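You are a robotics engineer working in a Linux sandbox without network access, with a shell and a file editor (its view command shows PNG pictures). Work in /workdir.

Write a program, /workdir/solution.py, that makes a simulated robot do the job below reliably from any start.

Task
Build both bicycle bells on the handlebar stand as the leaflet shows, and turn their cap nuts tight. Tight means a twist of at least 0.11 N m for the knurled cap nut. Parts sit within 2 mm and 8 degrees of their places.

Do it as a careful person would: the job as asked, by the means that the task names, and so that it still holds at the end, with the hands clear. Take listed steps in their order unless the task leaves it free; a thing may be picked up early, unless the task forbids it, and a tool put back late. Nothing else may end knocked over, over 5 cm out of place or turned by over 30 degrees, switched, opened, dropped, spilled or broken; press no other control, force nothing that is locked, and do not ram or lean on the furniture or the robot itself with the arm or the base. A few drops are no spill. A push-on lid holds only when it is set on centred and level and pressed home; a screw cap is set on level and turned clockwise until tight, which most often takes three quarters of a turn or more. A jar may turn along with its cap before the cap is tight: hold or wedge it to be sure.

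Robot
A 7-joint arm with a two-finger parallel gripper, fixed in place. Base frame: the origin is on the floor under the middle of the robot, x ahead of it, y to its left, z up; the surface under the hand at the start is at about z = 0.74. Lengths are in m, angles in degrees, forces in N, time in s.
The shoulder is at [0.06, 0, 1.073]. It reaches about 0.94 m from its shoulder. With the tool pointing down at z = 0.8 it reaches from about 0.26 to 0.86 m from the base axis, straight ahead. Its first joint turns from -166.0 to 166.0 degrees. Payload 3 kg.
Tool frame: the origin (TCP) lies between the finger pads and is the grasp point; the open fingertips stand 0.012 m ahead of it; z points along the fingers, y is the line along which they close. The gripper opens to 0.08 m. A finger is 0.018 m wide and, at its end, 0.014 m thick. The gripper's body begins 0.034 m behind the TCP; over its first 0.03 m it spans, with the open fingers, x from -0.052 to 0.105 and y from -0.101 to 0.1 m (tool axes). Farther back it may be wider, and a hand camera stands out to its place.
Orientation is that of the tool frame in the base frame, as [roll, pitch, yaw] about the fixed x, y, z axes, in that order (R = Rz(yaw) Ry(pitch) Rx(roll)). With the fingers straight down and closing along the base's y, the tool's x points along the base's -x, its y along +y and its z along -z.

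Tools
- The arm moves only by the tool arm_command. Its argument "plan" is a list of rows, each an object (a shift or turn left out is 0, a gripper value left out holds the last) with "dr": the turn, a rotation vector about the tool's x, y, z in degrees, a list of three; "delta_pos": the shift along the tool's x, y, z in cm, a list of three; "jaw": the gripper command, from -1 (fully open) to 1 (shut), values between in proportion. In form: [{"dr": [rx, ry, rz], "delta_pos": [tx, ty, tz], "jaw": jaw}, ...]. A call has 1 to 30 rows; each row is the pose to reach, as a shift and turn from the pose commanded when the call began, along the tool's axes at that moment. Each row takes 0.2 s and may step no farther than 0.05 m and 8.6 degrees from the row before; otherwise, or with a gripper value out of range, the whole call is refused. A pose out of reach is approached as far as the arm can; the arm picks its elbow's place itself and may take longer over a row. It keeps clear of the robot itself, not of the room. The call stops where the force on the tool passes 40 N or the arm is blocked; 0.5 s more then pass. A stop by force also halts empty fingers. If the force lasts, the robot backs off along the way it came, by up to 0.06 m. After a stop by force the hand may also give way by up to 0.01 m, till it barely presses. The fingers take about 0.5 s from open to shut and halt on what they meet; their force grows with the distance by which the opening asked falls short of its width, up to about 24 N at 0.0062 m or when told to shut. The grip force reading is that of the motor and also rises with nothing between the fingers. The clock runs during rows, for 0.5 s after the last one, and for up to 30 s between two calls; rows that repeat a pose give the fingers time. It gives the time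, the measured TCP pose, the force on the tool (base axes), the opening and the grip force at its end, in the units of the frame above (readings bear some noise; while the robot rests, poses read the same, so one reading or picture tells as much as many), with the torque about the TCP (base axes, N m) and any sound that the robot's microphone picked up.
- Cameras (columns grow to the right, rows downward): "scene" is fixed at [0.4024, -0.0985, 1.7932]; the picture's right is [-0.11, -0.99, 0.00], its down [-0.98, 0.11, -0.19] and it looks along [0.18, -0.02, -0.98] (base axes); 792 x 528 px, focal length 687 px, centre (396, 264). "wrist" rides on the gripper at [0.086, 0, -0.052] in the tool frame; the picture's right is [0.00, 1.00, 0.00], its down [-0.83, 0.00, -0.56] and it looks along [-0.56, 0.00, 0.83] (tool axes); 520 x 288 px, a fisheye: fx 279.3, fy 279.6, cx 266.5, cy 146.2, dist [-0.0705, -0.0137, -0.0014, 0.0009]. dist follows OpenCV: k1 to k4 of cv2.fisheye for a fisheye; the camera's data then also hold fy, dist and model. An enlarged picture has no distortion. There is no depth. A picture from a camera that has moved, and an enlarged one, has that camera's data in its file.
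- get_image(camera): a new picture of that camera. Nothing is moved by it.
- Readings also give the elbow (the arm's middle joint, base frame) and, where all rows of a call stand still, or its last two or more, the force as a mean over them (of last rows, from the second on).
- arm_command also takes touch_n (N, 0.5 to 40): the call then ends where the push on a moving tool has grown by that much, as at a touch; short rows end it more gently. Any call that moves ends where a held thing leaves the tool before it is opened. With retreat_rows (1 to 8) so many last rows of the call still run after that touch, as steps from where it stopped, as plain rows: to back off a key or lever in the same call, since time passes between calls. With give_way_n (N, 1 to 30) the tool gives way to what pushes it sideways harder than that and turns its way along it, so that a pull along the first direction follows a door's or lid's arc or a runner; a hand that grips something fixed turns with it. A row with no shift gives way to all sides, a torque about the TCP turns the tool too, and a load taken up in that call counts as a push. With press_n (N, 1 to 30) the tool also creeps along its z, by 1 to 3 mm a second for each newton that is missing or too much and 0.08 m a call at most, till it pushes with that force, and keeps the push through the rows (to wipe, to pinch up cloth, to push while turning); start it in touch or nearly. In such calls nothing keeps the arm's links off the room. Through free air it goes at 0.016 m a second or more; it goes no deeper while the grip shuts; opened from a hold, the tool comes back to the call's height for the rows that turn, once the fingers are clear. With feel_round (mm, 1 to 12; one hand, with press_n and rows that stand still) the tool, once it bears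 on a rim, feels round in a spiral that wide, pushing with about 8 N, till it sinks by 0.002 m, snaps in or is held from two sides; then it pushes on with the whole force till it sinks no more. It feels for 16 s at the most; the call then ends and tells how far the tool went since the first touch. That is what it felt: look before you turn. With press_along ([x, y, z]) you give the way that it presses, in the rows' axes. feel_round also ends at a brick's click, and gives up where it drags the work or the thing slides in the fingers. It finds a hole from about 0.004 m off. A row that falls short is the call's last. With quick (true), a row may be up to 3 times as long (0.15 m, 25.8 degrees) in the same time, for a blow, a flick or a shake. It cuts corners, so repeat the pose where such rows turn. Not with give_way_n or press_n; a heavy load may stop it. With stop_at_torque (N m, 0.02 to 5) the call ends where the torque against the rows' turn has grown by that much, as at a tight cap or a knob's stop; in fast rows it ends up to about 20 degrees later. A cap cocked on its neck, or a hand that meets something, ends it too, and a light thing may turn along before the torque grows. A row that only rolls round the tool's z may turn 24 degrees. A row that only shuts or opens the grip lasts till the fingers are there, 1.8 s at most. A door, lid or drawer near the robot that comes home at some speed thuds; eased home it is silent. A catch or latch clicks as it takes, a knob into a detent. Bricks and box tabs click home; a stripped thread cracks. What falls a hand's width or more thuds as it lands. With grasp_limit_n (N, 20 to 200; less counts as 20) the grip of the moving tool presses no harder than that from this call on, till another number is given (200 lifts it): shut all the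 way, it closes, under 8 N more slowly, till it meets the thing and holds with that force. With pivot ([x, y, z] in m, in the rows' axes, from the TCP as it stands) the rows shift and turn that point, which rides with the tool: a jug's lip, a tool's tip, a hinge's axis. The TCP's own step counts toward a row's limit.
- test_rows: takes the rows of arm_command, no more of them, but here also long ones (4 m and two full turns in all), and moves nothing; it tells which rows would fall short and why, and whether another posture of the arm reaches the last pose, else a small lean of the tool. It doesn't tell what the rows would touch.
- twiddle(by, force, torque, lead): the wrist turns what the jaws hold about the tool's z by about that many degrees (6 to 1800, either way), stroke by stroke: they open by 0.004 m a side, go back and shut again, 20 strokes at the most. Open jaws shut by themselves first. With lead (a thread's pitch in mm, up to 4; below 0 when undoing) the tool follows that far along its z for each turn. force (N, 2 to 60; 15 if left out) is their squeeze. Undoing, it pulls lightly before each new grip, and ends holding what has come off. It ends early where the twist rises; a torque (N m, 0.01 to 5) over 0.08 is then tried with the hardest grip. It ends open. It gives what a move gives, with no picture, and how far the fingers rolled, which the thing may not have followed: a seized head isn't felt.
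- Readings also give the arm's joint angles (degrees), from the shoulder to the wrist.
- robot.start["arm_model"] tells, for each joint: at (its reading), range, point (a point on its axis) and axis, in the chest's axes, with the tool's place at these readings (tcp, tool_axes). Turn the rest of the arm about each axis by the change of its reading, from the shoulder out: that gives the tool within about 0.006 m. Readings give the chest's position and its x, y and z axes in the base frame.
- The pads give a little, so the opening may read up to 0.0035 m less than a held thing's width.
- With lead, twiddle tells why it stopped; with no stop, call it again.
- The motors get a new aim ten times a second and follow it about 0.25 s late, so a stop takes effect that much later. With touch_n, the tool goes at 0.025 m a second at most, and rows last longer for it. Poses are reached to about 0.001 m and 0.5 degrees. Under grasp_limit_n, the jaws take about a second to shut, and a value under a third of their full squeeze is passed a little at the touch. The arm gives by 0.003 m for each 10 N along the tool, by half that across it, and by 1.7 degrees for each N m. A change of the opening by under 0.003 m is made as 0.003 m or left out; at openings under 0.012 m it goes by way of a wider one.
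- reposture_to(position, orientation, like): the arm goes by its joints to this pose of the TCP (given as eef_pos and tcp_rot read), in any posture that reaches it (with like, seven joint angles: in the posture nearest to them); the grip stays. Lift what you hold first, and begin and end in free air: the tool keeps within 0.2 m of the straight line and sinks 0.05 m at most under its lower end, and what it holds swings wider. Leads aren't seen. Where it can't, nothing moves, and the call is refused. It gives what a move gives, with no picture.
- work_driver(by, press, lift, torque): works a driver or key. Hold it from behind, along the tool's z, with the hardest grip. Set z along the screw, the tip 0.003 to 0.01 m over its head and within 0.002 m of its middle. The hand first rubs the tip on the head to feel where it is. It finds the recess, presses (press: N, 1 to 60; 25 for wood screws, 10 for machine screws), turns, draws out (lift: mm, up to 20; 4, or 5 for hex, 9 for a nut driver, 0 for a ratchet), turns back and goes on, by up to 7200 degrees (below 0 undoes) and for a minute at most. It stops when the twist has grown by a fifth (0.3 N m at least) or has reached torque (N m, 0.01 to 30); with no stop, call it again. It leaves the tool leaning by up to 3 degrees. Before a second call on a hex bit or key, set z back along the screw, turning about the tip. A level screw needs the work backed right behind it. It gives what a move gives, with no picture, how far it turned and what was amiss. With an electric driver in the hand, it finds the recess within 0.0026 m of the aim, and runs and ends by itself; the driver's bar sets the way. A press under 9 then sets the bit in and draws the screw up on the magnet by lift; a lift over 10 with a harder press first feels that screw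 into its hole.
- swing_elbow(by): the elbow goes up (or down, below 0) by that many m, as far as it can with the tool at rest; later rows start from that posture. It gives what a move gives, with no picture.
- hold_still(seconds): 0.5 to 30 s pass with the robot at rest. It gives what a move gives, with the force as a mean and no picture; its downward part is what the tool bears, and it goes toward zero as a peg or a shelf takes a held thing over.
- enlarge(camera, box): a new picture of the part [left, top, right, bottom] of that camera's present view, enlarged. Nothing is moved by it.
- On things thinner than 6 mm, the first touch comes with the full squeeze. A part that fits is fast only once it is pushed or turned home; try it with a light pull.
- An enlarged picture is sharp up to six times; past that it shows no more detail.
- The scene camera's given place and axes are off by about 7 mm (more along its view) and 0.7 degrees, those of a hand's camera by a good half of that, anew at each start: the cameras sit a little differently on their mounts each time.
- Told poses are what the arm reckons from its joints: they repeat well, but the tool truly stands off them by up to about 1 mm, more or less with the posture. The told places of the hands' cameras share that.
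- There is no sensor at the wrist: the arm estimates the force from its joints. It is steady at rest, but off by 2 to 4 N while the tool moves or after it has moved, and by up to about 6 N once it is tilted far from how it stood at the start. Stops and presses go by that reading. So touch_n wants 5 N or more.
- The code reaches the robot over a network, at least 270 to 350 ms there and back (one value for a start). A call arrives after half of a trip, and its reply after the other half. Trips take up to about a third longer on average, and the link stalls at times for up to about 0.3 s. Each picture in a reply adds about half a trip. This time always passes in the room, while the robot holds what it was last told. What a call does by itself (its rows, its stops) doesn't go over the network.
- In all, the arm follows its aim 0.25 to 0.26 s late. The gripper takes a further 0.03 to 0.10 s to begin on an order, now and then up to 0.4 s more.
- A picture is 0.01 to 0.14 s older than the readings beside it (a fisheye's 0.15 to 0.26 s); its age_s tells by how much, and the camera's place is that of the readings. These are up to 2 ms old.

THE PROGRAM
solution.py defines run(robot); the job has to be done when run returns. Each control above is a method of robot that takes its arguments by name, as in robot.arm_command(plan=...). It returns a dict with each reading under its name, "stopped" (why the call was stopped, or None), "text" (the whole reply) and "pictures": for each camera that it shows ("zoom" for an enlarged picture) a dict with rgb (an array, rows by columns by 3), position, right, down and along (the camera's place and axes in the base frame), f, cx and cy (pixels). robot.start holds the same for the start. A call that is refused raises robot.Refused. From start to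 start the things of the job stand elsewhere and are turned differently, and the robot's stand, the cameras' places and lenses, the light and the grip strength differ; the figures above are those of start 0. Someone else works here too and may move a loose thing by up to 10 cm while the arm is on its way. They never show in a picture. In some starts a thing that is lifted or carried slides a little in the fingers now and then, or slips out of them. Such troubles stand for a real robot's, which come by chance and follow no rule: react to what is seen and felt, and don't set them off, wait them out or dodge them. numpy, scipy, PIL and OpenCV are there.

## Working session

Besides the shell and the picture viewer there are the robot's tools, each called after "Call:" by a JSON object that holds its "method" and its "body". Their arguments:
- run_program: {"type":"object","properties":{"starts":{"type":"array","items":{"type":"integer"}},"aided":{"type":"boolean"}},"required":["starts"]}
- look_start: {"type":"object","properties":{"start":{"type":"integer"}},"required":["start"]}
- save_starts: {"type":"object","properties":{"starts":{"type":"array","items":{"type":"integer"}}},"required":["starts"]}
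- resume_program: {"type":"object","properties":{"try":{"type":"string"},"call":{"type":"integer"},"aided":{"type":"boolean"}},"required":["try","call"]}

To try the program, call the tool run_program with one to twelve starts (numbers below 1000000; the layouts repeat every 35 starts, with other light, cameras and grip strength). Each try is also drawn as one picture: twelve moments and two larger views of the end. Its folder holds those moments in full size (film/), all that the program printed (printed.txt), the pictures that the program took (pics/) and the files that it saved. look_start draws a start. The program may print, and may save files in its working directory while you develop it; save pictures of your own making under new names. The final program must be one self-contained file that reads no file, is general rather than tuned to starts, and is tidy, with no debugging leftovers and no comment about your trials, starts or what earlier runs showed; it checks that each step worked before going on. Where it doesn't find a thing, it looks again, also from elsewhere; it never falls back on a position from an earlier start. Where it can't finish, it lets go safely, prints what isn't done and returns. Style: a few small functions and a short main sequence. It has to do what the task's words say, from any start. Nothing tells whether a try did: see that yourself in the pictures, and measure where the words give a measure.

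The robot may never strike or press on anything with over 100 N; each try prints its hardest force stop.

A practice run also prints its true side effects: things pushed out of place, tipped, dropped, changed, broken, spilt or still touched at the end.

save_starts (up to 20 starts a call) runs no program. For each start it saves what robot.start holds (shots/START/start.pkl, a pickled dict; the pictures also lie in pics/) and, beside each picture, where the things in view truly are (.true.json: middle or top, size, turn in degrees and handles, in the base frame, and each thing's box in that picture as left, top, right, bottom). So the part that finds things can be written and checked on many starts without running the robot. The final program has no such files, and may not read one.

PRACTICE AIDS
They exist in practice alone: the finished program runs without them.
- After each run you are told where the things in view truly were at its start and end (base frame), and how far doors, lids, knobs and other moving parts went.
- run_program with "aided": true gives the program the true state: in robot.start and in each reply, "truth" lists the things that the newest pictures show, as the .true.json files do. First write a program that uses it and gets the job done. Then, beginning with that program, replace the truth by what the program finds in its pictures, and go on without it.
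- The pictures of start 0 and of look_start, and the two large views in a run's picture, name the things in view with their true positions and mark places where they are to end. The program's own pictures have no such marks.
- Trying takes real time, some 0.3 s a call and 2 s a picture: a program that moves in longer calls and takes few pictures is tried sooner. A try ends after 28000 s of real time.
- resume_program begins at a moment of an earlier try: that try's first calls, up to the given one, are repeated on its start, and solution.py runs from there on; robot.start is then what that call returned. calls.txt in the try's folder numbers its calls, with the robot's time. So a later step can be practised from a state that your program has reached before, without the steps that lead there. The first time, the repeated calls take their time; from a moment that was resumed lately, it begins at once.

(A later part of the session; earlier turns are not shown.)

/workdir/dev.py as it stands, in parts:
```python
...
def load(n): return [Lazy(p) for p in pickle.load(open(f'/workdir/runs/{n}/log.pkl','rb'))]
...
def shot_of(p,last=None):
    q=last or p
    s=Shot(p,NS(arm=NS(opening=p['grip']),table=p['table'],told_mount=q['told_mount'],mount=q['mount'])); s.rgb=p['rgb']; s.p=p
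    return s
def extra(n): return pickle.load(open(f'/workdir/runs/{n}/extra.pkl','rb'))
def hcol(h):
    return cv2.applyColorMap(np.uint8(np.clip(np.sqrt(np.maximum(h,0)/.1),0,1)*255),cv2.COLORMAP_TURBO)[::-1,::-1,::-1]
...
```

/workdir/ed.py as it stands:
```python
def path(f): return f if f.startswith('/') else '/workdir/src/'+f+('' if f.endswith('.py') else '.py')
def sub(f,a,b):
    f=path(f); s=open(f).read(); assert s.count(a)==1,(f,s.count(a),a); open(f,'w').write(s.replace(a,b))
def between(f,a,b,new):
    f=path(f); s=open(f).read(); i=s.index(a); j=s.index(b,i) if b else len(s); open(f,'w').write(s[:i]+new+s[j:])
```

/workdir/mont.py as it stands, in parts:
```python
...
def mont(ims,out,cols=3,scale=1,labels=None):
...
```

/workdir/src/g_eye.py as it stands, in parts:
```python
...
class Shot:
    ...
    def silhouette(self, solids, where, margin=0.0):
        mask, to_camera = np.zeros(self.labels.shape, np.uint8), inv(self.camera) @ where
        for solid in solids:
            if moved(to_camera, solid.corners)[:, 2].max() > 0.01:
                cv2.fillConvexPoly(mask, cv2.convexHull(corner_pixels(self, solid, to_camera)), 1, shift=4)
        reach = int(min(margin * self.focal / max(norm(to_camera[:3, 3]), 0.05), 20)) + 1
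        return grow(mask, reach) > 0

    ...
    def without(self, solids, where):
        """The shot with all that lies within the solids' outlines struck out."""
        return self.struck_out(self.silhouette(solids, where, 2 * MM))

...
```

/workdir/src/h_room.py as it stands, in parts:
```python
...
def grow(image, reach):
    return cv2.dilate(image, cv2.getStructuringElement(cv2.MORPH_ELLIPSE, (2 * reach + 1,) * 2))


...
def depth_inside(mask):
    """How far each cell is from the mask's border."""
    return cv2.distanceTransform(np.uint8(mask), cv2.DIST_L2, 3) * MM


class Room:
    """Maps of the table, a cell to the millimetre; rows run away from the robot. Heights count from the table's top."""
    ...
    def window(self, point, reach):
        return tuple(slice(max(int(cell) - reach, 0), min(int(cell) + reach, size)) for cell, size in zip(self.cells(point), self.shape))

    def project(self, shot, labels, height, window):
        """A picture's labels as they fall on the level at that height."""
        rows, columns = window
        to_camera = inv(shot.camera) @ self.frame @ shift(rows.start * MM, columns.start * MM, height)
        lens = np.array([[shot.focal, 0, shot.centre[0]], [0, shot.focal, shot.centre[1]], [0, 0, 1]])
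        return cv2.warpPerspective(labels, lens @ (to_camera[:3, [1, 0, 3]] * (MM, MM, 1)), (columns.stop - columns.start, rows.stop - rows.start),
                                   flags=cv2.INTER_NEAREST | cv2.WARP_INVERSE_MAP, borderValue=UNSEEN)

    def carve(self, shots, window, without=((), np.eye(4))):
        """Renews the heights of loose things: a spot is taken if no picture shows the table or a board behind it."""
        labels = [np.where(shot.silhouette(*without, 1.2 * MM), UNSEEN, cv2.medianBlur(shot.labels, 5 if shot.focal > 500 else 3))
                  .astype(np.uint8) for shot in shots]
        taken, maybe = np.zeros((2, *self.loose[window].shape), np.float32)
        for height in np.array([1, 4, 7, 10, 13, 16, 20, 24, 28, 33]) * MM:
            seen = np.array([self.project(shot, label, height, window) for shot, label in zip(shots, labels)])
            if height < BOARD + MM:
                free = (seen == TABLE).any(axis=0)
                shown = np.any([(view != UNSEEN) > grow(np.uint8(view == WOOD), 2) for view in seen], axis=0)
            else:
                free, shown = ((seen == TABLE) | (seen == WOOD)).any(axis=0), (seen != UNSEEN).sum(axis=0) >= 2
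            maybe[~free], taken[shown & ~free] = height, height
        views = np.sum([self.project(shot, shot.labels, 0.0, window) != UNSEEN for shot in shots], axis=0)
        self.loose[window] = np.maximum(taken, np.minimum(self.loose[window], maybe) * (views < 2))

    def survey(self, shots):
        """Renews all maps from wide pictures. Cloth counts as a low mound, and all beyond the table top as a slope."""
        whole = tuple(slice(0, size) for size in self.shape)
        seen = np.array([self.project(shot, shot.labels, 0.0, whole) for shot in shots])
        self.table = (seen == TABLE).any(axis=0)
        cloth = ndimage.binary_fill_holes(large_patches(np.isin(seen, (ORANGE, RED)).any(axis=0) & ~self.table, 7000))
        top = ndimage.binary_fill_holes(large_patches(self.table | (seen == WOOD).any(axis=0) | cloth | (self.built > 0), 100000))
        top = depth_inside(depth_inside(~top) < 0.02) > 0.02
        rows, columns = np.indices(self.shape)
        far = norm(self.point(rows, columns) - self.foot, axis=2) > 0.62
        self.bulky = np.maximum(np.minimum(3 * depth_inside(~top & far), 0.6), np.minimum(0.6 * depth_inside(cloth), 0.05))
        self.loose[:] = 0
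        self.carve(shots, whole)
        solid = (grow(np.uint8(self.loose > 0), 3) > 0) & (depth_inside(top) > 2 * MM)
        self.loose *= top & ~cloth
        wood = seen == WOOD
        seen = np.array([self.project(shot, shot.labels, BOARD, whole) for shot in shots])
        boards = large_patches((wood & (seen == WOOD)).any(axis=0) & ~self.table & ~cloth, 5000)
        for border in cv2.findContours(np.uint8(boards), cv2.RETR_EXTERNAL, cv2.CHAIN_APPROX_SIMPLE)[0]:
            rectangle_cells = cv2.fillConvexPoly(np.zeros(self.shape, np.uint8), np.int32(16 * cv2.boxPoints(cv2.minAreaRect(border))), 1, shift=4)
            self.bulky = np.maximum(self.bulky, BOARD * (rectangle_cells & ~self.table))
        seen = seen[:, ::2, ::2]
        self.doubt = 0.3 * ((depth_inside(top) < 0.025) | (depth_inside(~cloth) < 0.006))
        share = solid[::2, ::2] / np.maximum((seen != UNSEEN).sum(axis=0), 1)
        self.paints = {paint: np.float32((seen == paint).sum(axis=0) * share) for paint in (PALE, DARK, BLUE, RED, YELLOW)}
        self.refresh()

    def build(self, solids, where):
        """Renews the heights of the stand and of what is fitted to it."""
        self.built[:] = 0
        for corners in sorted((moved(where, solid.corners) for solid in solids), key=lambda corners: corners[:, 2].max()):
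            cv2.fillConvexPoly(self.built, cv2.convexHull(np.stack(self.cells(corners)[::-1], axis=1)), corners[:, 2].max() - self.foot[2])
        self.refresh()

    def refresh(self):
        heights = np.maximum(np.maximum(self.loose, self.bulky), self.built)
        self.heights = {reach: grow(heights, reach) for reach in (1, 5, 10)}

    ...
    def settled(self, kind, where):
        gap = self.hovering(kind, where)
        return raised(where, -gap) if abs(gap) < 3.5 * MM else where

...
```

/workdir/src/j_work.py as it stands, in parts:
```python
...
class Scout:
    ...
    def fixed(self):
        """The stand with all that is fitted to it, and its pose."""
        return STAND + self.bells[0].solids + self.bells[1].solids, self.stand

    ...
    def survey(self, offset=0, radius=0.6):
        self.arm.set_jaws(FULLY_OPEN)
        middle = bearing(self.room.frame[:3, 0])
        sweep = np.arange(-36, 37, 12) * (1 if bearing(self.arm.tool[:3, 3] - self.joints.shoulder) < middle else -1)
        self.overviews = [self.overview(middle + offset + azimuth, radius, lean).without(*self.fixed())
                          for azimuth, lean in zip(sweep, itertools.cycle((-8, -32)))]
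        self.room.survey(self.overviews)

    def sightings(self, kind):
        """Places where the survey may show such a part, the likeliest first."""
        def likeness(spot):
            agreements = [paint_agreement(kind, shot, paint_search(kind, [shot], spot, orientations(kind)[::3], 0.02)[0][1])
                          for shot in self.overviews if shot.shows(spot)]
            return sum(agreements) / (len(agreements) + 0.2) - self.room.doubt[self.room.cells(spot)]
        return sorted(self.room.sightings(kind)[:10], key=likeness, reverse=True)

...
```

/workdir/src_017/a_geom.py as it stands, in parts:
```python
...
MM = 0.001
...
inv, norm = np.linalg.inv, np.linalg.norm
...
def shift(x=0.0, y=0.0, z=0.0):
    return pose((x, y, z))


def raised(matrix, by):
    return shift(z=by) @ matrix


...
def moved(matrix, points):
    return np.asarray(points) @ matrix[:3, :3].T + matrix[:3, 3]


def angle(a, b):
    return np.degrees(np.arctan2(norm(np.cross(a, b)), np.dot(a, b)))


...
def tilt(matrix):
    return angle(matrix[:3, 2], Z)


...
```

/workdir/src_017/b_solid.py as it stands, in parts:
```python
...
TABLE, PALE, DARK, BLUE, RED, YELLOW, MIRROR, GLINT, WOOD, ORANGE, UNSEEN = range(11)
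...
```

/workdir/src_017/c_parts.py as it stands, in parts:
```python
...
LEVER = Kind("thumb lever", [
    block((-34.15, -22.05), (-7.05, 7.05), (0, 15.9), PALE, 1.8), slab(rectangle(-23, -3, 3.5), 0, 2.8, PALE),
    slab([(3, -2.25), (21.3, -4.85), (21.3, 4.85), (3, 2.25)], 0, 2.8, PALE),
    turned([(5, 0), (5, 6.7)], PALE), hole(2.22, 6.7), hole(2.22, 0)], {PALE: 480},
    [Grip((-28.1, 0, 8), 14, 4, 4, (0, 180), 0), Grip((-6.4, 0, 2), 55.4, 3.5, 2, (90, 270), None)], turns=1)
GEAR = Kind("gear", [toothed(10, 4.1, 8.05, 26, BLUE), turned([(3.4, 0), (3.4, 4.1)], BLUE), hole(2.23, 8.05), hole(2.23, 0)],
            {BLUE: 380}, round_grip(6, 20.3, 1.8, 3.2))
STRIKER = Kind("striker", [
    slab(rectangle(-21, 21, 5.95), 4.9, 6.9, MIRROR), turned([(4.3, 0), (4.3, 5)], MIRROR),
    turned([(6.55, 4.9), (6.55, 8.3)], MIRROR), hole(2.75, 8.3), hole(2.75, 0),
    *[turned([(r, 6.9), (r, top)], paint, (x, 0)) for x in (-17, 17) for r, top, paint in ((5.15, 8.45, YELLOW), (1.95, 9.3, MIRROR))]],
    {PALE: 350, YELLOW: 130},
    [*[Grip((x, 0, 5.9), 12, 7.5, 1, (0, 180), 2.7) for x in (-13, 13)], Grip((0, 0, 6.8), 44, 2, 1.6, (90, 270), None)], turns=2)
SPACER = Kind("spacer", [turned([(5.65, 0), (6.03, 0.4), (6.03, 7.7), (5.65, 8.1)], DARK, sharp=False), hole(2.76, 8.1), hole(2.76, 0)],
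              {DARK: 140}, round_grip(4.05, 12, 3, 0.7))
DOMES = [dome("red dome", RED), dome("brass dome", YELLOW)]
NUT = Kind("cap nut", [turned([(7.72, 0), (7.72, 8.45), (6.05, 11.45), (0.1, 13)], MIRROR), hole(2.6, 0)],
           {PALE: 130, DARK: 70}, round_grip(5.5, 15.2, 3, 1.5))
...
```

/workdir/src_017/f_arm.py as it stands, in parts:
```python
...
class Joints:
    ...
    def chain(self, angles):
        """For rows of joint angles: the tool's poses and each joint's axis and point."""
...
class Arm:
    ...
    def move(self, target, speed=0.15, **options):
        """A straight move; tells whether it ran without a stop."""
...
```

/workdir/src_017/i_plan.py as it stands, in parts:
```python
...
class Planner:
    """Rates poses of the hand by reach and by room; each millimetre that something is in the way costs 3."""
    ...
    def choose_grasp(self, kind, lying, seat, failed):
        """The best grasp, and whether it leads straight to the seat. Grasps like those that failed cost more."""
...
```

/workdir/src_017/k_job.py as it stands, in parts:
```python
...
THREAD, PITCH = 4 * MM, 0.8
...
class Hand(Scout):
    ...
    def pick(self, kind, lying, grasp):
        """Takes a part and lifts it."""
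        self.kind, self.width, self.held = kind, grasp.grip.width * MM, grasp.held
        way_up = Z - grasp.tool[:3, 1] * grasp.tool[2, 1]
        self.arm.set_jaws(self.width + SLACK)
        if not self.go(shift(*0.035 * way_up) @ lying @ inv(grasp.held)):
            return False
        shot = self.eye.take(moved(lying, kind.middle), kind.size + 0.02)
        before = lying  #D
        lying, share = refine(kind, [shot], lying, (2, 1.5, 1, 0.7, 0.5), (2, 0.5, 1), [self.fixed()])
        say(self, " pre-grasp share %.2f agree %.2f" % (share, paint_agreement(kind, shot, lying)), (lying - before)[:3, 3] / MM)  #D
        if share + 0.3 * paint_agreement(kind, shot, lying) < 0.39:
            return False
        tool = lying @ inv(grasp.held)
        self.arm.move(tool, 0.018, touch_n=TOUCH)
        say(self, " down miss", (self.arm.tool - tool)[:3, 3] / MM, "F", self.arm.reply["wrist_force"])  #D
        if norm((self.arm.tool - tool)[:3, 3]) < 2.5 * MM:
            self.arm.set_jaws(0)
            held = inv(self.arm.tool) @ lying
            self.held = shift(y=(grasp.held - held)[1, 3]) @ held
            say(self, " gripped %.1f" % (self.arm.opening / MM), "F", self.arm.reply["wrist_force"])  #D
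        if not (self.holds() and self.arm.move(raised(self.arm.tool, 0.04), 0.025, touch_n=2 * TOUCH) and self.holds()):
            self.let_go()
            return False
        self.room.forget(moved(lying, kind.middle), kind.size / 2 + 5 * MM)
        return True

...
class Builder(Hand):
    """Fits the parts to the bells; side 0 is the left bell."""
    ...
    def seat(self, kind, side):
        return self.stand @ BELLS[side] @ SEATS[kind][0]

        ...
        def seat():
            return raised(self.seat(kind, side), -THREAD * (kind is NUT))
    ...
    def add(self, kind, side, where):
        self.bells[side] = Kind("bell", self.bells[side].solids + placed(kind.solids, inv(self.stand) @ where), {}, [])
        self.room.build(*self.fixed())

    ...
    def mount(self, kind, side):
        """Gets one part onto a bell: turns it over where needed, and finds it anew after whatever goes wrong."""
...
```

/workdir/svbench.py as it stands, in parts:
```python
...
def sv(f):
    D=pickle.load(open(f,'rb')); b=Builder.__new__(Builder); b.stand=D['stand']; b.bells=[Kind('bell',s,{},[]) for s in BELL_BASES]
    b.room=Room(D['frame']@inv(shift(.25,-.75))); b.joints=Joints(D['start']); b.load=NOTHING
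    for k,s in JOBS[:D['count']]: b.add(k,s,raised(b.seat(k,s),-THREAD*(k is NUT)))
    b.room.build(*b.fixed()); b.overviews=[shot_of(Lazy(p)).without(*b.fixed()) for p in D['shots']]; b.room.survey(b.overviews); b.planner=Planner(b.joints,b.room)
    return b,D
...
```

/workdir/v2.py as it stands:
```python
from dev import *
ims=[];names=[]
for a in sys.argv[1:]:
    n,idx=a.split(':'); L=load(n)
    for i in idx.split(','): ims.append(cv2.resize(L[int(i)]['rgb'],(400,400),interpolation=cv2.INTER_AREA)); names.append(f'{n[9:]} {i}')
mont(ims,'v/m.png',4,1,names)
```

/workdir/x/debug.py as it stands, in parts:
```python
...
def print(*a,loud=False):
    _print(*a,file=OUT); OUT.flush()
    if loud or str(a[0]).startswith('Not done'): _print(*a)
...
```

```bash
cd /workdir && cat build.py && cat > x/resume.py <<'E'
def _resumed(robot):
    """rebuilds the Builder's state of an earlier try (RESUME = run folder, number of parts fitted)"""
    E=pickle.load(open(f'/workdir/runs/{RESUME[0]}/extra.pkl','rb')); p=pickle.load(open(f'/workdir/runs/{RESUME[0]}/log.pkl','rb'))[12]
    class Proxy:
        def __getattr__(s,k): return getattr(robot,k)
    r=Proxy(); now=robot.hold_still(seconds=0.5)
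    r.start={**E['start'],**now,'pictures':{**robot.get_image(camera='wrist')['pictures'],**robot.get_image(camera='scene')['pictures']}}
    b=Builder(r); b.eye.told_mount,b.eye.mount,b.eye.table,b.stand=p['told_mount'],p['mount'],p['table'],E['stand']
    b.room=Room(E['room']['frame']@inv(shift(.25,-.75)))
    todo=[(k,s) for pair in [[LEVER]*2,[GEAR]*2,[STRIKER]*2,[SPACER]*2,DOMES,[NUT]*2] for s,k in enumerate(pair)]
    for k,s in todo[:RESUME[1]]: b.add(k,s,raised(b.seat(k,s),-THREAD*(k is NUT)))
    b.room.build(*b.fixed()); b.arm.move(raised(b.arm.tool,max(0.93-b.arm.tool[2,3],0))); b.survey(); b.planner=Planner(b.joints,b.room)
    return b,todo[RESUME[1]:RESUME[1]+RESUME[2]]
def _run(robot):
    b,todo=_resumed(robot)
    for job in todo: print(job[0].name,job[1],b.mount(*job),loud=True)
    b.arm.move(raised(b.arm.tool,0.08))
E
echo "RESUME=('017_start61',3,1)" > x/arg.py; python build.py x/debug.py x/resume.py x/arg.py
```

```text
import glob,sys,re
parts=sorted(glob.glob('/workdir/src/[a-z]_*.py'))+['/workdir/'+a for a in sys.argv[1:]]
text='\n\n\n'.join(open(f).read().strip() for f in parts)+'\n'
if len(sys.argv)==1: text=''.join(l for l in text.splitlines(True) if not l.rstrip().endswith('#D'))
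open('/workdir/solution.py','w').write(text)
```

Call:
{"method": "resume_program", "body": {"try": "017_start61", "call": 131}}

```text
start 61: the program ran to its end; ended at 510 s after 104 calls; force stops 0; side effects: none; picture: runs/018_start61/film.png
truly, at the start (base frame, m): bell stand middle [0.61, 0.379, 0.791], turned -15.0 degrees; thumb lever middle [0.383, 0.657, 0.758], turned -138.0 degrees; bell gear middle [0.466, 0.508, 0.754], turned 17.0 degrees; bell striker middle [0.372, 0.421, 0.745], turned 179.0 degrees; bell spacer middle [0.281, 0.494, 0.744], turned -120.0 degrees; red bell dome middle [0.773, 0.263, 0.761], turned 165.0 degrees; thumb lever middle [0.498, 0.586, 0.758], turned -41.0 degrees; bell gear middle [0.57, 0.564, 0.745], turned -74.0 degrees; bell striker middle [0.448, 0.579, 0.755], turned -47.0 degrees; bell spacer middle [0.319, 0.638, 0.744], turned -8.0 degrees; brass bell dome middle [0.775, 0.125, 0.758], turned 42.0 degrees; knurled cap nut middle [0.863, 0.243, 0.756], turned -131.0 degrees; knurled cap nut middle [0.878, 0.198, 0.756], turned -28.0 degrees
truly, at the end (base frame, m): bell stand middle [0.61, 0.379, 0.791], turned -15.0 degrees; thumb lever middle [0.654, 0.344, 0.816], turned 41.0 degrees; bell gear middle [0.573, 0.395, 0.812], turned -138.0 degrees; bell spacer middle [0.281, 0.494, 0.744], turned -120.0 degrees; red bell dome middle [0.773, 0.263, 0.761], turned 165.0 degrees; thumb lever middle [0.548, 0.373, 0.816], turned 42.0 degrees; bell gear middle [0.646, 0.629, 0.744], turned -164.0 degrees; bell striker middle [0.448, 0.579, 0.755], turned -47.0 degrees; bell spacer middle [0.319, 0.638, 0.744], turned -8.0 degrees; brass bell dome middle [0.775, 0.125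, 0.758], turned 42.0 degrees; knurled cap nut middle [0.863, 0.243, 0.756], turned -131.0 degrees; knurled cap nut middle [0.878, 0.198, 0.756], turned -28.0 degrees; bell works board middle [0.438, 0.58, 0.748], turned -45.0 degrees; bell leaflet middle [0.847, 0.553, 0.873], turned -51.0 degrees; orange t-shirt middle [0.396, 0.848, 0.772], its own corners (two of the hem, then the upper outer ends) [[0.325, 0.897, 0.742], [0.393, 0.856, 0.741], [0.36, 0.744, 0.741], [0.408, 0.94, 0.741]], the middle of its top edge [0.44, 0.764, 0.742], 21% lying open
gear 1 False
end t=509 cpu 55 shots 35
```

```bash
cd /workdir && export OMP_NUM_THREADS=1 OPENBLAS_NUM_THREADS=1 && cut -c1-170 runs/018_start61/trace.txt | head -60; python v2.py 018_start61:7,8
```

```text
 317 #8 examine gear [0.641 0.624 0.75 ] share 0.45 agree 0.81 tilt 180 [0.646 0.629 0.743] R 3.9
 331 #10 examine gear [0.641 0.624 0.75 ] share 0.42 agree 0.81 tilt 180 [0.647 0.629 0.743] R 3.8
 346 #12 examine gear [0.641 0.624 0.75 ] share 0.44 agree 0.80 tilt 180 [0.647 0.629 0.743] R 3.9
 360 #14 examine gear [0.641 0.624 0.75 ] share 0.44 agree 0.80 tilt 180 [0.646 0.629 0.744] R 3.8
 374 #16 examine gear [0.641 0.624 0.75 ] share 0.45 agree 0.81 tilt 180 [0.646 0.629 0.744] R 4.0
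 389 #18 examine gear [0.641 0.624 0.75 ] share 0.45 agree 0.80 tilt 179 [0.647 0.629 0.743] R 3.9
 403 #20 examine gear [0.641 0.624 0.75 ] share 0.46 agree 0.81 tilt 179 [0.647 0.629 0.743] R 4.0
 418 #22 examine gear [0.641 0.624 0.75 ] share 0.45 agree 0.80 tilt 179 [0.647 0.629 0.743] R 3.9
 432 #24 examine gear [0.641 0.624 0.75 ] share 0.45 agree 0.81 tilt 180 [0.646 0.629 0.743] R 4.0
 446 #26 examine gear [0.641 0.624 0.75 ] share 0.44 agree 0.80 tilt 180 [0.647 0.629 0.743] R 3.9
 461 #28 examine gear [0.641 0.624 0.75 ] share 0.41 agree 0.80 tilt 180 [0.647 0.629 0.743] R 3.8
 475 #30 examine gear [0.641 0.624 0.75 ] share 0.39 agree 0.81 tilt 179 [0.646 0.629 0.743] R 3.9
 490 #32 examine gear [0.641 0.624 0.75 ] share 0.46 agree 0.81 tilt 179 [0.646 0.629 0.744] R 4.0
 504 #34 examine gear [0.641 0.624 0.75 ] share 0.46 agree 0.80 tilt 179 [0.646 0.629 0.743] R 3.9
gear 1 False
end t=509 cpu 55 shots 35
```

View /workdir/v/m.png

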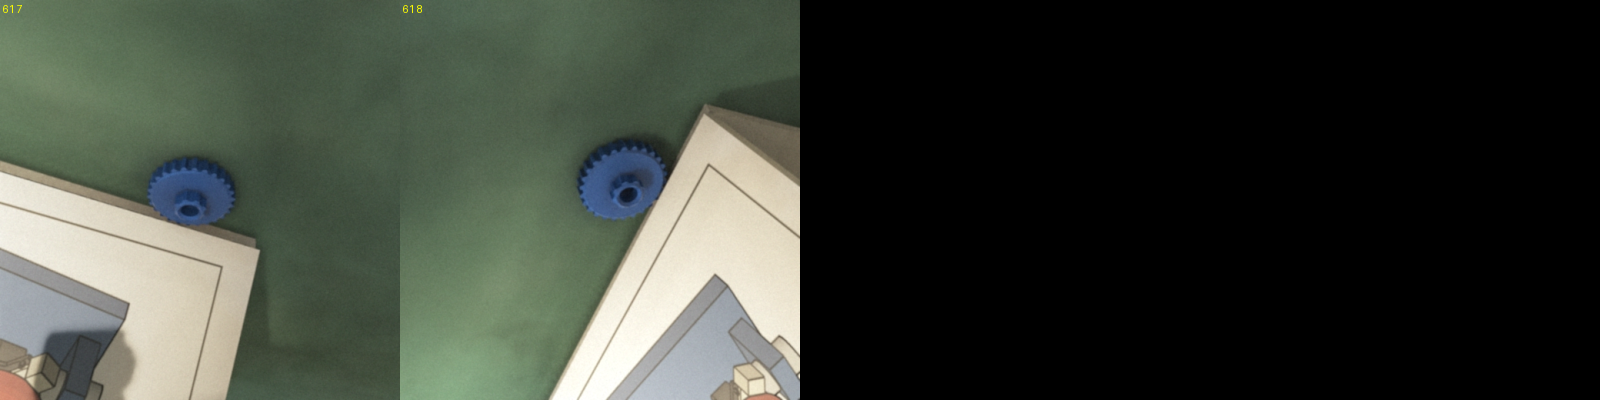

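```bash
cd /workdir && export OMP_NUM_THREADS=1 OPENBLAS_NUM_THREADS=1 && python - <<'E'
from ed import *
between('h_room',"    def project(self","        taken, maybe =",'''    def to_pixels(self, shot, row=0, column=0, height=0.0):
        """The perspective map from the cells of a level, counted from this one on, to a picture."""
        to_camera = inv(shot.camera) @ self.frame @ shift(row * MM, column * MM, height)
        lens = np.array([[shot.focal, 0, shot.centre[0]], [0, shot.focal, shot.centre[1]], [0, 0, 1]])
        return lens @ (to_camera[:3, [1, 0, 3]] * (MM, MM, 1))

    def project(self, shot, labels, height, window):
        """A picture's labels as they fall on the level at that height."""
        rows, columns = window
        size = columns.stop - columns.start, rows.stop - rows.start
        return cv2.warpPerspective(labels, self.to_pixels(shot, rows.start, columns.start, height), size,
                                   flags=cv2.INTER_NEAREST | cv2.WARP_INVERSE_MAP, borderValue=UNSEEN)

    def carve(self, shots, window, without=((), np.eye(4))):
        """Renews the heights of loose things: a spot is taken if no picture shows the table or a board behind it."""
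        def telling(shot):
            on_top = cv2.warpPerspective(np.uint8(self.top), self.to_pixels(shot), shot.labels.shape, flags=cv2.INTER_NEAREST) > 0
            labels = cv2.medianBlur(shot.labels, 5 if shot.focal > 500 else 3)
            return np.uint8(np.where(on_top & ~shot.silhouette(*without, 1.2 * MM), labels, UNSEEN))

        labels = [telling(shot) for shot in shots]
''')
sub('h_room',"""        top = depth_inside(depth_inside(~top) < 0.02) > 0.02
""","""        inside = depth_inside(depth_inside(~top) < 0.02) - 0.02
        self.top = inside > 2 * MM
""")
sub('h_room',"depth_inside(~top & far)","depth_inside((inside < 0) & far)")
sub('h_room',"""        solid = (grow(np.uint8(self.loose > 0), 3) > 0) & (depth_inside(top) > 2 * MM)
        self.loose *= top & ~cloth
""","""        solid = (grow(np.uint8(self.loose > 0), 3) > 0) & self.top
        self.loose *= self.top & ~cloth
""")
sub('h_room',"(depth_inside(top) < 0.025)","(inside < 0.025)")
E
cat > t9.py <<'E'
from svbench import *
b,D=sv('sv/017_start61_045.pkl'); L=load('018_start61'); shots=[shot_of(L[i]) for i in (7,8)]
ly=L[8]['fits'][-1][2]; p=moved(ly,GEAR.middle); print(b.sightings(GEAR))
b.room.carve([s.without(*b.fixed()) for s in shots],b.room.window(p,75),(GEAR.solids,ly)); b.room.refresh()
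c,g,d=b.planner.choose_grasp(GEAR,b.room.settled(GEAR,ly),b.seat(GEAR,1),[]); print(c,d,g and (g.cost,180-tilt(g.tool),g.grip.centre,angle(g.held[:3,2],-Z)))
w=b.room.window(p,80)
mont([cv2.resize(np.ascontiguousarray(hcol(h[w])),(400,400),interpolation=cv2.INTER_NEAREST) for h in (b.room.loose,b.room.bulky)]+[cv2.resize(np.ascontiguousarray(hcol(b.room.heights[1])),(750,425))[:400]],'v/m.png',3)
E
python t9.py
```

```text
[array([0.641, 0.624, 0.75 ])]
38.84177593903965 False (np.float64(16.716393117907103), np.float64(24.0), None, np.float64(155.56336090150054))
```

View /workdir/v/m.png

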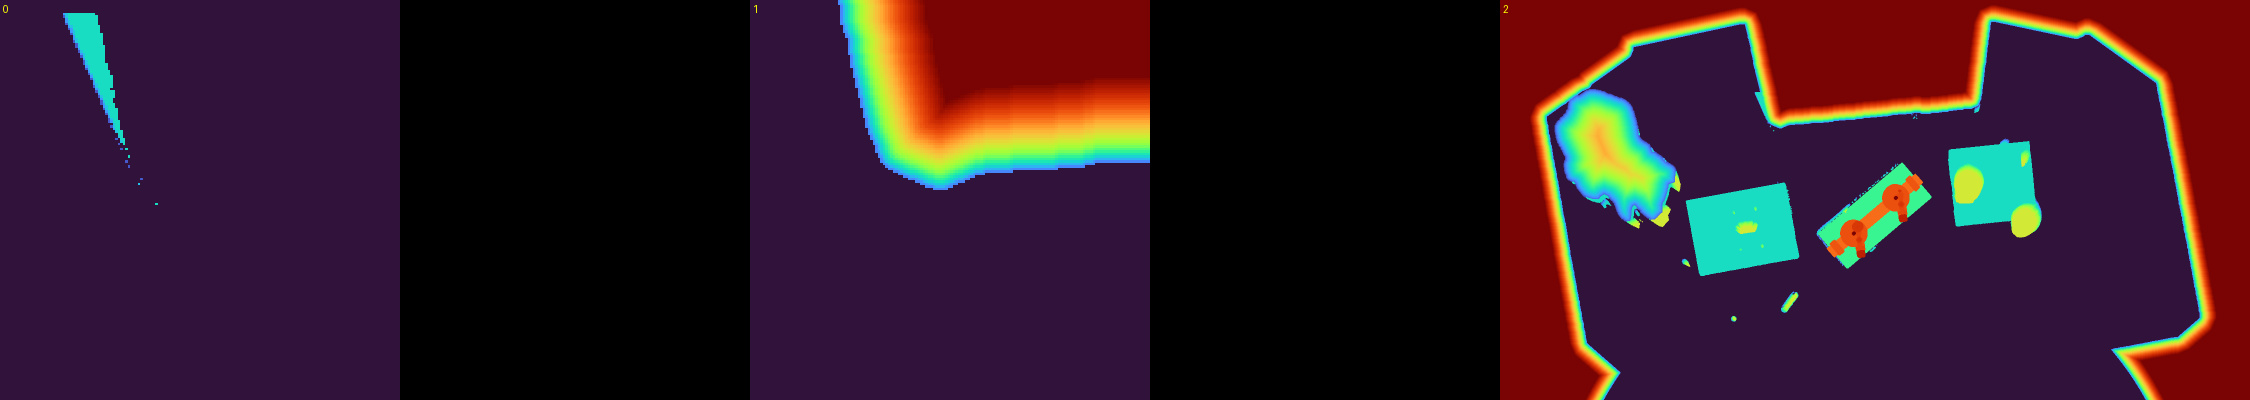

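```bash
cd /workdir && python build.py x/debug.py x/resume.py x/arg.py
```

```text
(no output)
```

Call:
{"method": "resume_program", "body": {"try": "017_start61", "call": 131}}

```text
start 61: the program ran to its end; ended at 766 s after 216 calls; force stops 0; side effects: none; picture: runs/019_start61/film.png
truly, at the start (base frame, m): bell stand middle [0.61, 0.379, 0.791], turned -15.0 degrees; thumb lever middle [0.383, 0.657, 0.758], turned -138.0 degrees; bell gear middle [0.466, 0.508, 0.754], turned 17.0 degrees; bell striker middle [0.372, 0.421, 0.745], turned 179.0 degrees; bell spacer middle [0.281, 0.494, 0.744], turned -120.0 degrees; red bell dome middle [0.773, 0.263, 0.761], turned 165.0 degrees; thumb lever middle [0.498, 0.586, 0.758], turned -41.0 degrees; bell gear middle [0.57, 0.564, 0.745], turned -74.0 degrees; bell striker middle [0.448, 0.579, 0.755], turned -47.0 degrees; bell spacer middle [0.319, 0.638, 0.744], turned -8.0 degrees; brass bell dome middle [0.775, 0.125, 0.758], turned 42.0 degrees; knurled cap nut middle [0.863, 0.243, 0.756], turned -131.0 degrees; knurled cap nut middle [0.878, 0.198, 0.756], turned -28.0 degrees
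truly, at the end (base frame, m): bell stand middle [0.61, 0.379, 0.791], turned -15.0 degrees; thumb lever middle [0.654, 0.344, 0.816], turned 41.0 degrees; bell gear middle [0.573, 0.395, 0.812], turned -138.0 degrees; bell spacer middle [0.281, 0.494, 0.744], turned -120.0 degrees; red bell dome middle [0.773, 0.263, 0.761], turned 165.0 degrees; thumb lever middle [0.548, 0.373, 0.816], turned 42.0 degrees; bell gear middle [0.646, 0.629, 0.744], turned -164.0 degrees; bell spacer middle [0.319, 0.638, 0.744], turned -8.0 degrees; brass bell dome middle [0.775, 0.125, 0.758], turned 42.0 degrees; knurled cap nut middle [0.863, 0.243, 0.756], turned -131.0 degrees; knurled cap nut middle [0.878, 0.198, 0.756], turned -28.0 degrees; bell leaflet middle [0.847, 0.553, 0.873], turned -51.0 degrees; bell works board middle [0.438, 0.58, 0.748], turned -45.0 degrees; orange t-shirt middle [0.396, 0.848, 0.772], its own corners (two of the hem, then the upper outer ends) [[0.325, 0.897, 0.742], [0.393, 0.856, 0.741], [0.36, 0.744, 0.741], [0.408, 0.94, 0.741]], the middle of its top edge [0.44, 0.764, 0.742], 21% lying open
gear 1 False
end t=765 cpu 63 shots 49
```

```bash
cd /workdir && cut -c1-150 runs/019_start61/trace.txt | head -70
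```

```text
 317 #8 examine gear [0.641 0.624 0.75 ] share 0.44 agree 0.81 tilt 180 [0.647 0.629 0.743] R 3.9
 317 #8  grasp cost 41.2 own 20.9 False w 22 lean 48 pitch 132 rough
 333 #9  pre-grasp share 0.52 agree 0.82 [0.4 0.5 0.1]
 337 #9  down miss [0.1 0.1 3.8] F [ 0.8 -0.2  1.4]
 353 #11 examine gear [0.647 0.629 0.743] share 0.45 agree 0.81 tilt 179 [0.647 0.629 0.743] R 3.9
 353 #11  grasp cost 33.0 own 12.6 False w 22 lean 48 pitch 131 rough
 370 #12  pre-grasp share 0.50 agree 0.83 [ 0.3  0.2 -0.1]
 373 #12  down miss [0.2 1.  4.6] F [0.9 0.9 1.1]
 392 #14 examine gear [0.647 0.629 0.743] share 0.46 agree 0.80 tilt 179 [0.647 0.629 0.743] R 4.1
 392 #14  grasp cost 42.8 own 21.8 False w 22 lean 24 pitch 155 rough
 399 #15  pre-grasp share 0.59 agree 0.85 [ 0.1 -0.4 -0. ]
 403 #15  down miss [-0.2  0.1  4.2] F [ 1.4 -2.2  0. ]
 413 #17 examine gear [0.647 0.629 0.743] share 0.46 agree 0.81 tilt 180 [0.646 0.629 0.744] R 3.9
 413 #17  grasp cost 39.1 own 12.7 False w 22 lean 48 pitch 132 rough
 430 #18  pre-grasp share 0.54 agree 0.83 [ 0.6 -0.2 -0.1]
 433 #18  down miss [0.1 0.5 3.2] F [2.  1.4 1.3]
 452 #20 examine gear [0.646 0.629 0.744] share 0.47 agree 0.80 tilt 179 [0.647 0.629 0.743] R 4.1
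 452 #20  grasp cost 47.1 own 20.7 False w 22 lean 48 pitch 132 rough
 468 #21  pre-grasp share 0.53 agree 0.82 [0.2 0.6 0. ]
 472 #21  down miss [0.7 0.  4. ] F [0.9 0.2 1.4]
 488 #23 examine gear [0.647 0.629 0.743] share 0.46 agree 0.81 tilt 180 [0.647 0.629 0.743] R 4.0
 488 #23  grasp cost 44.9 own 16.7 False w 23 lean 24 pitch 156 rough
 498 #24  pre-grasp share 0.57 agree 0.85 [-0.  -0.2 -0.1]
 502 #24  down miss [0.  0.6 2.5] F [ 0.1 -0.2  4.7]
 512 #26 examine gear [0.647 0.629 0.743] share 0.46 agree 0.81 tilt 180 [0.647 0.629 0.743] R 4.1
 512 #26  grasp cost 45.1 own 12.7 False w 22 lean 48 pitch 132 rough
 528 #27  pre-grasp share 0.53 agree 0.82 [ 0.5  0.2 -0. ]
 532 #27  down miss [ 0.  -0.   2.8] F [1.9 0.3 0.6]
 551 #29 examine gear [0.647 0.629 0.743] share 0.43 agree 0.80 tilt 179 [0.646 0.629 0.744] R 3.8
 551 #29  grasp cost 53.0 own 20.7 False w 22 lean 48 pitch 131 rough
 567 #30  pre-grasp share 0.55 agree 0.82 [ 0.2  0.5 -0. ]
 570 #30  down miss [ 1.4 -0.1  3.7] F [ 1.2 -0.7  1.8]
 587 #32 examine gear [0.646 0.629 0.744] share 0.45 agree 0.81 tilt 179 [0.647 0.629 0.743] R 3.9
 587 #32  grasp cost 50.6 own 16.5 False w 23 lean 24 pitch 155 rough
 596 #33  pre-grasp share 0.57 agree 0.85 [-0.1 -0.   0. ]
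 600 #33  down miss [0.1 0.3 2.7] F [-0.9 -1.3  3.6]
 610 #35 examine gear [0.647 0.629 0.743] share 0.39 agree 0.81 tilt 180 [0.647 0.629 0.743] R 3.8
 610 #35  grasp cost 51.3 own 12.9 False w 22 lean 48 pitch 132 rough
 627 #36  pre-grasp share 0.54 agree 0.82 [ 0.4  0.  -0. ]
 630 #36  down miss [ 0.8 -0.   2.7] F [ 2.9 -1.3  5.9]
 649 #38 examine gear [0.647 0.629 0.743] share 0.41 agree 0.81 tilt 180 [0.646 0.629 0.744] R 3.9
 649 #38  grasp cost 59.1 own 20.8 False w 22 lean 48 pitch 132 rough
 665 #39  pre-grasp share 0.54 agree 0.82 [0.3 0.3 0. ]
 668 #39  down miss [0.3 0.2 3.7] F [ 2.2 -1.3  0.9]
 685 #41 examine gear [0.646 0.629 0.744] share 0.48 agree 0.81 tilt 180 [0.647 0.629 0.743] R 4.0
 685 #41  grasp cost 56.9 own 16.7 False w 22 lean 24 pitch 156 rough
 695 #42  pre-grasp share 0.57 agree 0.85 [ 0.1 -0.3 -0. ]
 698 #42  down miss [0.7 0.2 2.7] F [-0.3 -0.9  0.5]
 709 #44 examine gear [0.647 0.629 0.743] share 0.44 agree 0.81 tilt 179 [0.646 0.629 0.743] R 3.9
 709 #44  grasp cost 56.9 own 12.5 False w 22 lean 48 pitch 131 rough
 725 #45  pre-grasp share 0.54 agree 0.81 [0.5 0.3 0. ]
 729 #45  down miss [1.2 0.1 3. ] F [-0.8  1.1  5.1]
 748 #47 examine gear [0.646 0.629 0.743] share 0.46 agree 0.80 tilt 179 [0.646 0.629 0.743] R 4.0
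 748 #47  grasp cost 59.6 own 37.8 False w 24 lean 27 pitch 153 rough
 757 #48  pre-grasp share 0.56 agree 0.85 [ 0.4 -0.4  0.2]
 761 #48  down miss [-1.1  0.9  8.3] F [1.6 0.2 0.8]
gear 1 False
end t=765 cpu 63 shots 49
```

```bash
cd /workdir && python - <<'E'
from ed import *
sub('k_job',"if norm((self.arm.tool - tool)[:3, 3]) < 2.5 * MM:","if norm((self.arm.tool - tool)[:3, 3]) < (6 if grasp.grip.centre is None else 3) * MM:")
E
python build.py x/debug.py x/resume.py x/arg.py
```

```text
(no output)
```

Call:
{"method": "resume_program", "body": {"try": "017_start61", "call": 131}}

```text
start 61: the program ran to its end; ended at 856 s after 222 calls; force stops 1, the hardest at 40 N; side effects: none; picture: runs/020_start61/film.png
truly, at the start (base frame, m): bell stand middle [0.61, 0.379, 0.791], turned -15.0 degrees; thumb lever middle [0.383, 0.657, 0.758], turned -138.0 degrees; bell gear middle [0.466, 0.508, 0.754], turned 17.0 degrees; bell striker middle [0.372, 0.421, 0.745], turned 179.0 degrees; bell spacer middle [0.281, 0.494, 0.744], turned -120.0 degrees; red bell dome middle [0.773, 0.263, 0.761], turned 165.0 degrees; thumb lever middle [0.498, 0.586, 0.758], turned -41.0 degrees; bell gear middle [0.57, 0.564, 0.745], turned -74.0 degrees; bell striker middle [0.448, 0.579, 0.755], turned -47.0 degrees; bell spacer middle [0.319, 0.638, 0.744], turned -8.0 degrees; brass bell dome middle [0.775, 0.125, 0.758], turned 42.0 degrees; knurled cap nut middle [0.863, 0.243, 0.756], turned -131.0 degrees; knurled cap nut middle [0.878, 0.198, 0.756], turned -28.0 degrees
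truly, at the end (base frame, m): bell stand middle [0.611, 0.378, 0.791], turned -15.0 degrees; thumb lever middle [0.655, 0.343, 0.816], turned 42.0 degrees; bell gear middle [0.573, 0.393, 0.812], turned -137.0 degrees; bell spacer middle [0.281, 0.494, 0.744], turned -120.0 degrees; red bell dome middle [0.773, 0.263, 0.761], turned 165.0 degrees; thumb lever middle [0.549, 0.371, 0.816], turned 43.0 degrees; bell gear middle [0.653, 0.638, 0.744], turned -152.0 degrees; bell striker middle [0.448, 0.579, 0.755], turned -47.0 degrees; bell spacer middle [0.319, 0.638, 0.744], turned -8.0 degrees; brass bell dome middle [0.775, 0.125, 0.758], turned 42.0 degrees; knurled cap nut middle [0.863, 0.243, 0.756], turned -131.0 degrees; knurled cap nut middle [0.878, 0.198, 0.756], turned -28.0 degrees; bell leaflet middle [0.851, 0.555, 0.873], turned -52.0 degrees; bell works board middle [0.438, 0.58, 0.748], turned -45.0 degrees; orange t-shirt middle [0.396, 0.848, 0.772], its own corners (two of the hem, then the upper outer ends) [[0.325, 0.897, 0.742], [0.393, 0.856, 0.741], [0.36, 0.744, 0.741], [0.408, 0.94, 0.741]], the middle of its top edge [0.44, 0.764, 0.742], 21% lying open
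gear 1 False
end t=856 cpu 75 shots 49
```

```bash
cd /workdir && cut -c1-150 runs/020_start61/trace.txt | grep -v "pre-grasp\|off \[" | head -60
```

```text
 318 #8 examine gear [0.641 0.624 0.75 ] share 0.45 agree 0.81 tilt 180 [0.647 0.629 0.743] R 4.0
 318 #8  grasp cost 33.1 own 12.7 False w 22 lean 48 pitch 132 rough
 338 #9  down miss [0.8 0.6 5.9] F [1.6 0.4 1.7]
 357 #11 examine gear [0.647 0.629 0.743] share 0.45 agree 0.80 tilt 179 [0.647 0.629 0.743] R 3.9
 357 #11  grasp cost 46.0 own 25.7 False w 22 lean 48 pitch 131 rough
 377 #12  down miss [0.  0.6 4.1] F [ 1.1 -1.2  0.5]
 379 #12  gripped 0.0 F [ 1.7 -0.8 -0.5]
 396 #14 examine gear [0.647 0.629 0.743] share 0.46 agree 0.80 tilt 179 [0.648 0.634 0.744] R 4.0
 396 #14  grasp cost 39.6 own 13.2 False w 22 lean 48 pitch 131 rough
  NOTE t=418 the forearm leant on something, up to 16 N
 418 #15  down miss [0.5 2.  5.3] F [ 1.3  0.8 -0.7]
  NOTE t=420 the forearm leant on something, up to 17 N
 420 #15  gripped 0.0 F [1.  1.3 1.2]
  NOTE t=421 the forearm leant on something, up to 14 N
  NOTE t=423 the forearm leant on something, up to 14 N
 442 #17 examine gear [0.648 0.634 0.744] share 0.40 agree 0.79 tilt 179 [0.653 0.638 0.743] R 3.7
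 442 #17  grasp cost 66.1 own 33.8 False w 22 lean 48 pitch 131 rough
  NOTE t=459 the forearm leant on something, up to 16 N
 459 #18  down miss [-1.2  2.6  6.5] F [ 3.8 -1.3  4.9]
  NOTE t=460 the forearm leant on something, up to 6 N
  NOTE t=462 the forearm leant on something, up to 6 N
 477 #20 examine gear [0.653 0.638 0.743] share 0.42 agree 0.80 tilt 179 [0.653 0.638 0.743] R 3.7
 477 #20  grasp cost 74.4 own 36.1 False w 22 lean 48 pitch 131 rough
 499 #21  down miss [-0.1  0.2  6.5] F [2.5 2.4 2.1]
 515 #23 examine gear [0.653 0.638 0.743] share 0.46 agree 0.80 tilt 180 [0.653 0.638 0.743] R 3.9
 515 #23  grasp cost 78.7 own 34.4 False w 22 lean 48 pitch 132 rough
  NOTE t=538 the forearm leant on something, up to 6 N
 538 #24  down miss [-0.2  0.6  6.8] F [ 2.7 -0.2  2.5]
 554 #26 examine gear [0.653 0.638 0.743] share 0.43 agree 0.80 tilt 179 [0.653 0.638 0.743] R 3.9
 554 #26  grasp cost 86.4 own 36.1 False w 21 lean 48 pitch 132 rough
  STOP t=576 stopped in row 10: the force on the tool passed its limit at 40 N (the readings are from after the stop); the commanded pose is now the m
 576 #27  down miss [0.4 0.1 6.4] F [2.  0.1 1.7]
 594 #29 examine gear [0.653 0.638 0.743] share 0.45 agree 0.80 tilt 179 [0.653 0.638 0.743] R 3.9
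 594 #29  grasp cost 90.1 own 33.8 False w 22 lean 48 pitch 131 rough
  NOTE t=616 the forearm leant on something, up to 6 N
 616 #30  down miss [-0.1  1.   6.4] F [ 0.4 -0.4  1. ]
 632 #32 examine gear [0.653 0.638 0.743] share 0.46 agree 0.80 tilt 180 [0.653 0.638 0.744] R 3.9
 632 #32  grasp cost 96.6 own 34.3 False w 22 lean 48 pitch 132 rough
 655 #33  down miss [0.5 0.4 6.7] F [-0.3  0.2 -0.7]
 671 #35 examine gear [0.653 0.638 0.744] share 0.45 agree 0.80 tilt 179 [0.653 0.638 0.744] R 3.8
 671 #35  grasp cost 104.1 own 35.9 False w 22 lean 48 pitch 131 rough
  NOTE t=694 the forearm leant on something, up to 7 N
 694 #36  down miss [-0.3  1.1  6.6] F [1.1 0.1 2.1]
  NOTE t=695 the forearm leant on something, up to 5 N
  NOTE t=697 the forearm leant on something, up to 5 N
 710 #38 examine gear [0.653 0.638 0.744] share 0.43 agree 0.80 tilt 179 [0.653 0.638 0.744] R 3.8
 710 #38  grasp cost 110.5 own 36.2 False w 22 lean 48 pitch 132 rough
 733 #39  down miss [-0.   0.3  6.2] F [1.7 0.5 1.2]
 749 #41 examine gear [0.653 0.638 0.744] share 0.46 agree 0.80 tilt 179 [0.653 0.638 0.743] R 3.9
 749 #41  grasp cost 116.2 own 36.0 False w 22 lean 48 pitch 131 rough
 772 #42  down miss [0.1 0.7 6.7] F [1.3 0.8 0.8]
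 788 #44 examine gear [0.653 0.638 0.743] share 0.45 agree 0.79 tilt 180 [0.653 0.638 0.743] R 3.9
 788 #44  grasp cost 120.9 own 34.6 False w 22 lean 48 pitch 132 rough
 810 #45  down miss [-0.2  0.   7.1] F [ 0.9 -0.5  0.4]
 828 #47 examine gear [0.653 0.638 0.743] share 0.40 agree 0.80 tilt 180 [0.653 0.638 0.743] R 3.8
 828 #47  grasp cost 126.7 own 34.5 False w 22 lean 48 pitch 132 rough
  NOTE t=851 the forearm leant on something, up to 8 N
 851 #48  down miss [-0.3  0.7  6.4] F [-0.3 -1.6  3.1]
  NOTE t=852 the forearm leant on something, up to 5 N
  NOTE t=854 the forearm leant on something, up to 7 N
```

```bash
cd /workdir && export OMP_NUM_THREADS=1 OPENBLAS_NUM_THREADS=1 && cat > t10.py <<'E'
from svbench import *
b,D=sv('sv/017_start61_045.pkl')
for n,idx in (('019_start61',(9,12,15,18,24)),('020_start61',(9,12,15,18,21,27))):
    L=load(n)
    for i in idx:
        q=L[i]['q']; T,A,P=b.joints.chain(q[None]); T,A,P=T[0],A[0],P[0]; dz=.031*Z
        w=P[5]-dz
        print(n[:3],i,q.round(),'wrist',w,'in stand',moved(inv(b.stand),w),'ax6',(A[5]@b.stand[:3,:3]).round(2),'ax5',(A[4]@b.stand[:3,:3]).round(2),'tool y',(T[:3,1]@b.stand[:3,:3]).round(2))
print(b.joints.points.round(3),b.joints.axes.round(2),b.joints.zero,b.joints.tool.round(3))
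E
python t10.py; grep -l "leant" runs/*/trace.txt; ls runs/020_start61/film
```

```text
019 9 [ 59.  72. -16.  60.  90.  14.  97.] wrist [0.485 0.521 0.886] in stand [-0.158  0.105  0.147] ax6 [0.06 0.67 0.74] ax5 [ 0.42  0.65 -0.63] tool y [ 0.97 -0.25  0.  ]
019 12 [ 50.  70.  -3.  59. -68.  24. -88.] wrist [0.513 0.502 0.899] in stand [-0.126  0.093  0.159] ax6 [-0.56 -0.37 -0.74] ax5 [ 0.38  0.68 -0.63] tool y [ 0.5  -0.87  0.  ]
019 15 [ 49.  71.  -2.  54. -11.  33.  26.] wrist [0.52  0.512 0.912] in stand [-0.122  0.104  0.173] ax6 [-0.92  0.34 -0.18] ax5 [ 0.38  0.72 -0.57] tool y [-0.71  0.7  -0.  ]
019 18 [ 50.  70.  -4.  59. -68.  23. -88.] wrist [0.513 0.502 0.899] in stand [-0.126  0.093  0.159] ax6 [-0.55 -0.38 -0.74] ax5 [ 0.38  0.68 -0.63] tool y [ 0.51 -0.86  0.  ]
019 24 [ 48.  72.  -0.  52. -13.  33.  28.] wrist [0.522 0.513 0.913] in stand [-0.12   0.106  0.174] ax6 [-0.92  0.33 -0.19] ax5 [ 0.38  0.74 -0.56] tool y [-0.7   0.71  0.  ]
020 9 [ 49.  70.  -2.  59. -69.  24. -88.] wrist [0.513 0.502 0.898] in stand [-0.126  0.094  0.159] ax6 [-0.56 -0.37 -0.74] ax5 [ 0.37  0.69 -0.62] tool y [ 0.5  -0.86 -0.  ]
020 12 [ 60.  72. -17.  59.  91.  14.  97.] wrist [0.483 0.523 0.885] in stand [-0.16   0.106  0.145] ax6 [0.05 0.68 0.74] ax5 [ 0.43  0.65 -0.63] tool y [ 0.97 -0.26  0.  ]
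020 15 [ 47.  71.  -5.  59. -67.   9. -99.] wrist [0.54  0.472 0.886] in stand [-0.092  0.072  0.146] ax6 [-0.58 -0.35 -0.73] ax5 [ 0.42  0.65 -0.64] tool y [ 0.71 -0.71 -0.  ]
020 18 [ 46.  72.  -3.  57. -69.  10. -99.] wrist [0.542 0.473 0.879] in stand [-0.091  0.073  0.14 ] ax6 [-0.58 -0.35 -0.74] ax5 [ 0.41  0.66 -0.64] tool y [ 0.71 -0.71 -0.  ]
020 21 [  47.   72.   -4.   58.  -67.    9. -100.] wrist [0.541 0.472 0.879] in stand [-0.092  0.072  0.139] ax6 [-0.58 -0.35 -0.73] ax5 [ 0.42  0.65 -0.64] tool y [ 0.71 -0.7  -0.  ]
020 27 [  47.   72.   -4.   58.  -67.   10. -100.] wrist [0.54  0.473 0.879] in stand [-0.093  0.073  0.14 ] ax6 [-0.59 -0.34 -0.73] ax5 [ 0.41  0.65 -0.64] tool y [ 0.71 -0.71 -0.  ]
[[ 0.06   0.     1.073]
 [ 0.06   0.     1.073]
 [-0.065 -0.057  1.358]
 [ 0.001 -0.024  1.394]
 [ 0.328  0.134  1.245]
 [ 0.328  0.134  1.245]
 [ 0.408  0.172  1.138]] [[ 0.    0.    1.  ]
 [-0.41  0.91  0.  ]
 [-0.4  -0.18  0.9 ]
 [-0.44  0.9  -0.01]
 [ 0.74  0.36 -0.56]
 [-0.43  0.9   0.  ]
 [-0.    0.   -1.  ]] [ 24.5  -25.83   1.79 150.2    0.95  55.64  25.61] [[-1.     0.001 -0.     0.408]
 [ 0.001  1.     0.     0.172]
 [ 0.     0.    -1.     1.038]
 [ 0.     0.     0.     1.   ]]
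runs/020_start61/trace.txt
00_281s.png
01_300s.png
02_335s.png
03_374s.png
04_418s.png
05_468s.png
06_523s.png
07_585s.png
08_652s.png
09_729s.png
10_810s.png
11_856s.png
```

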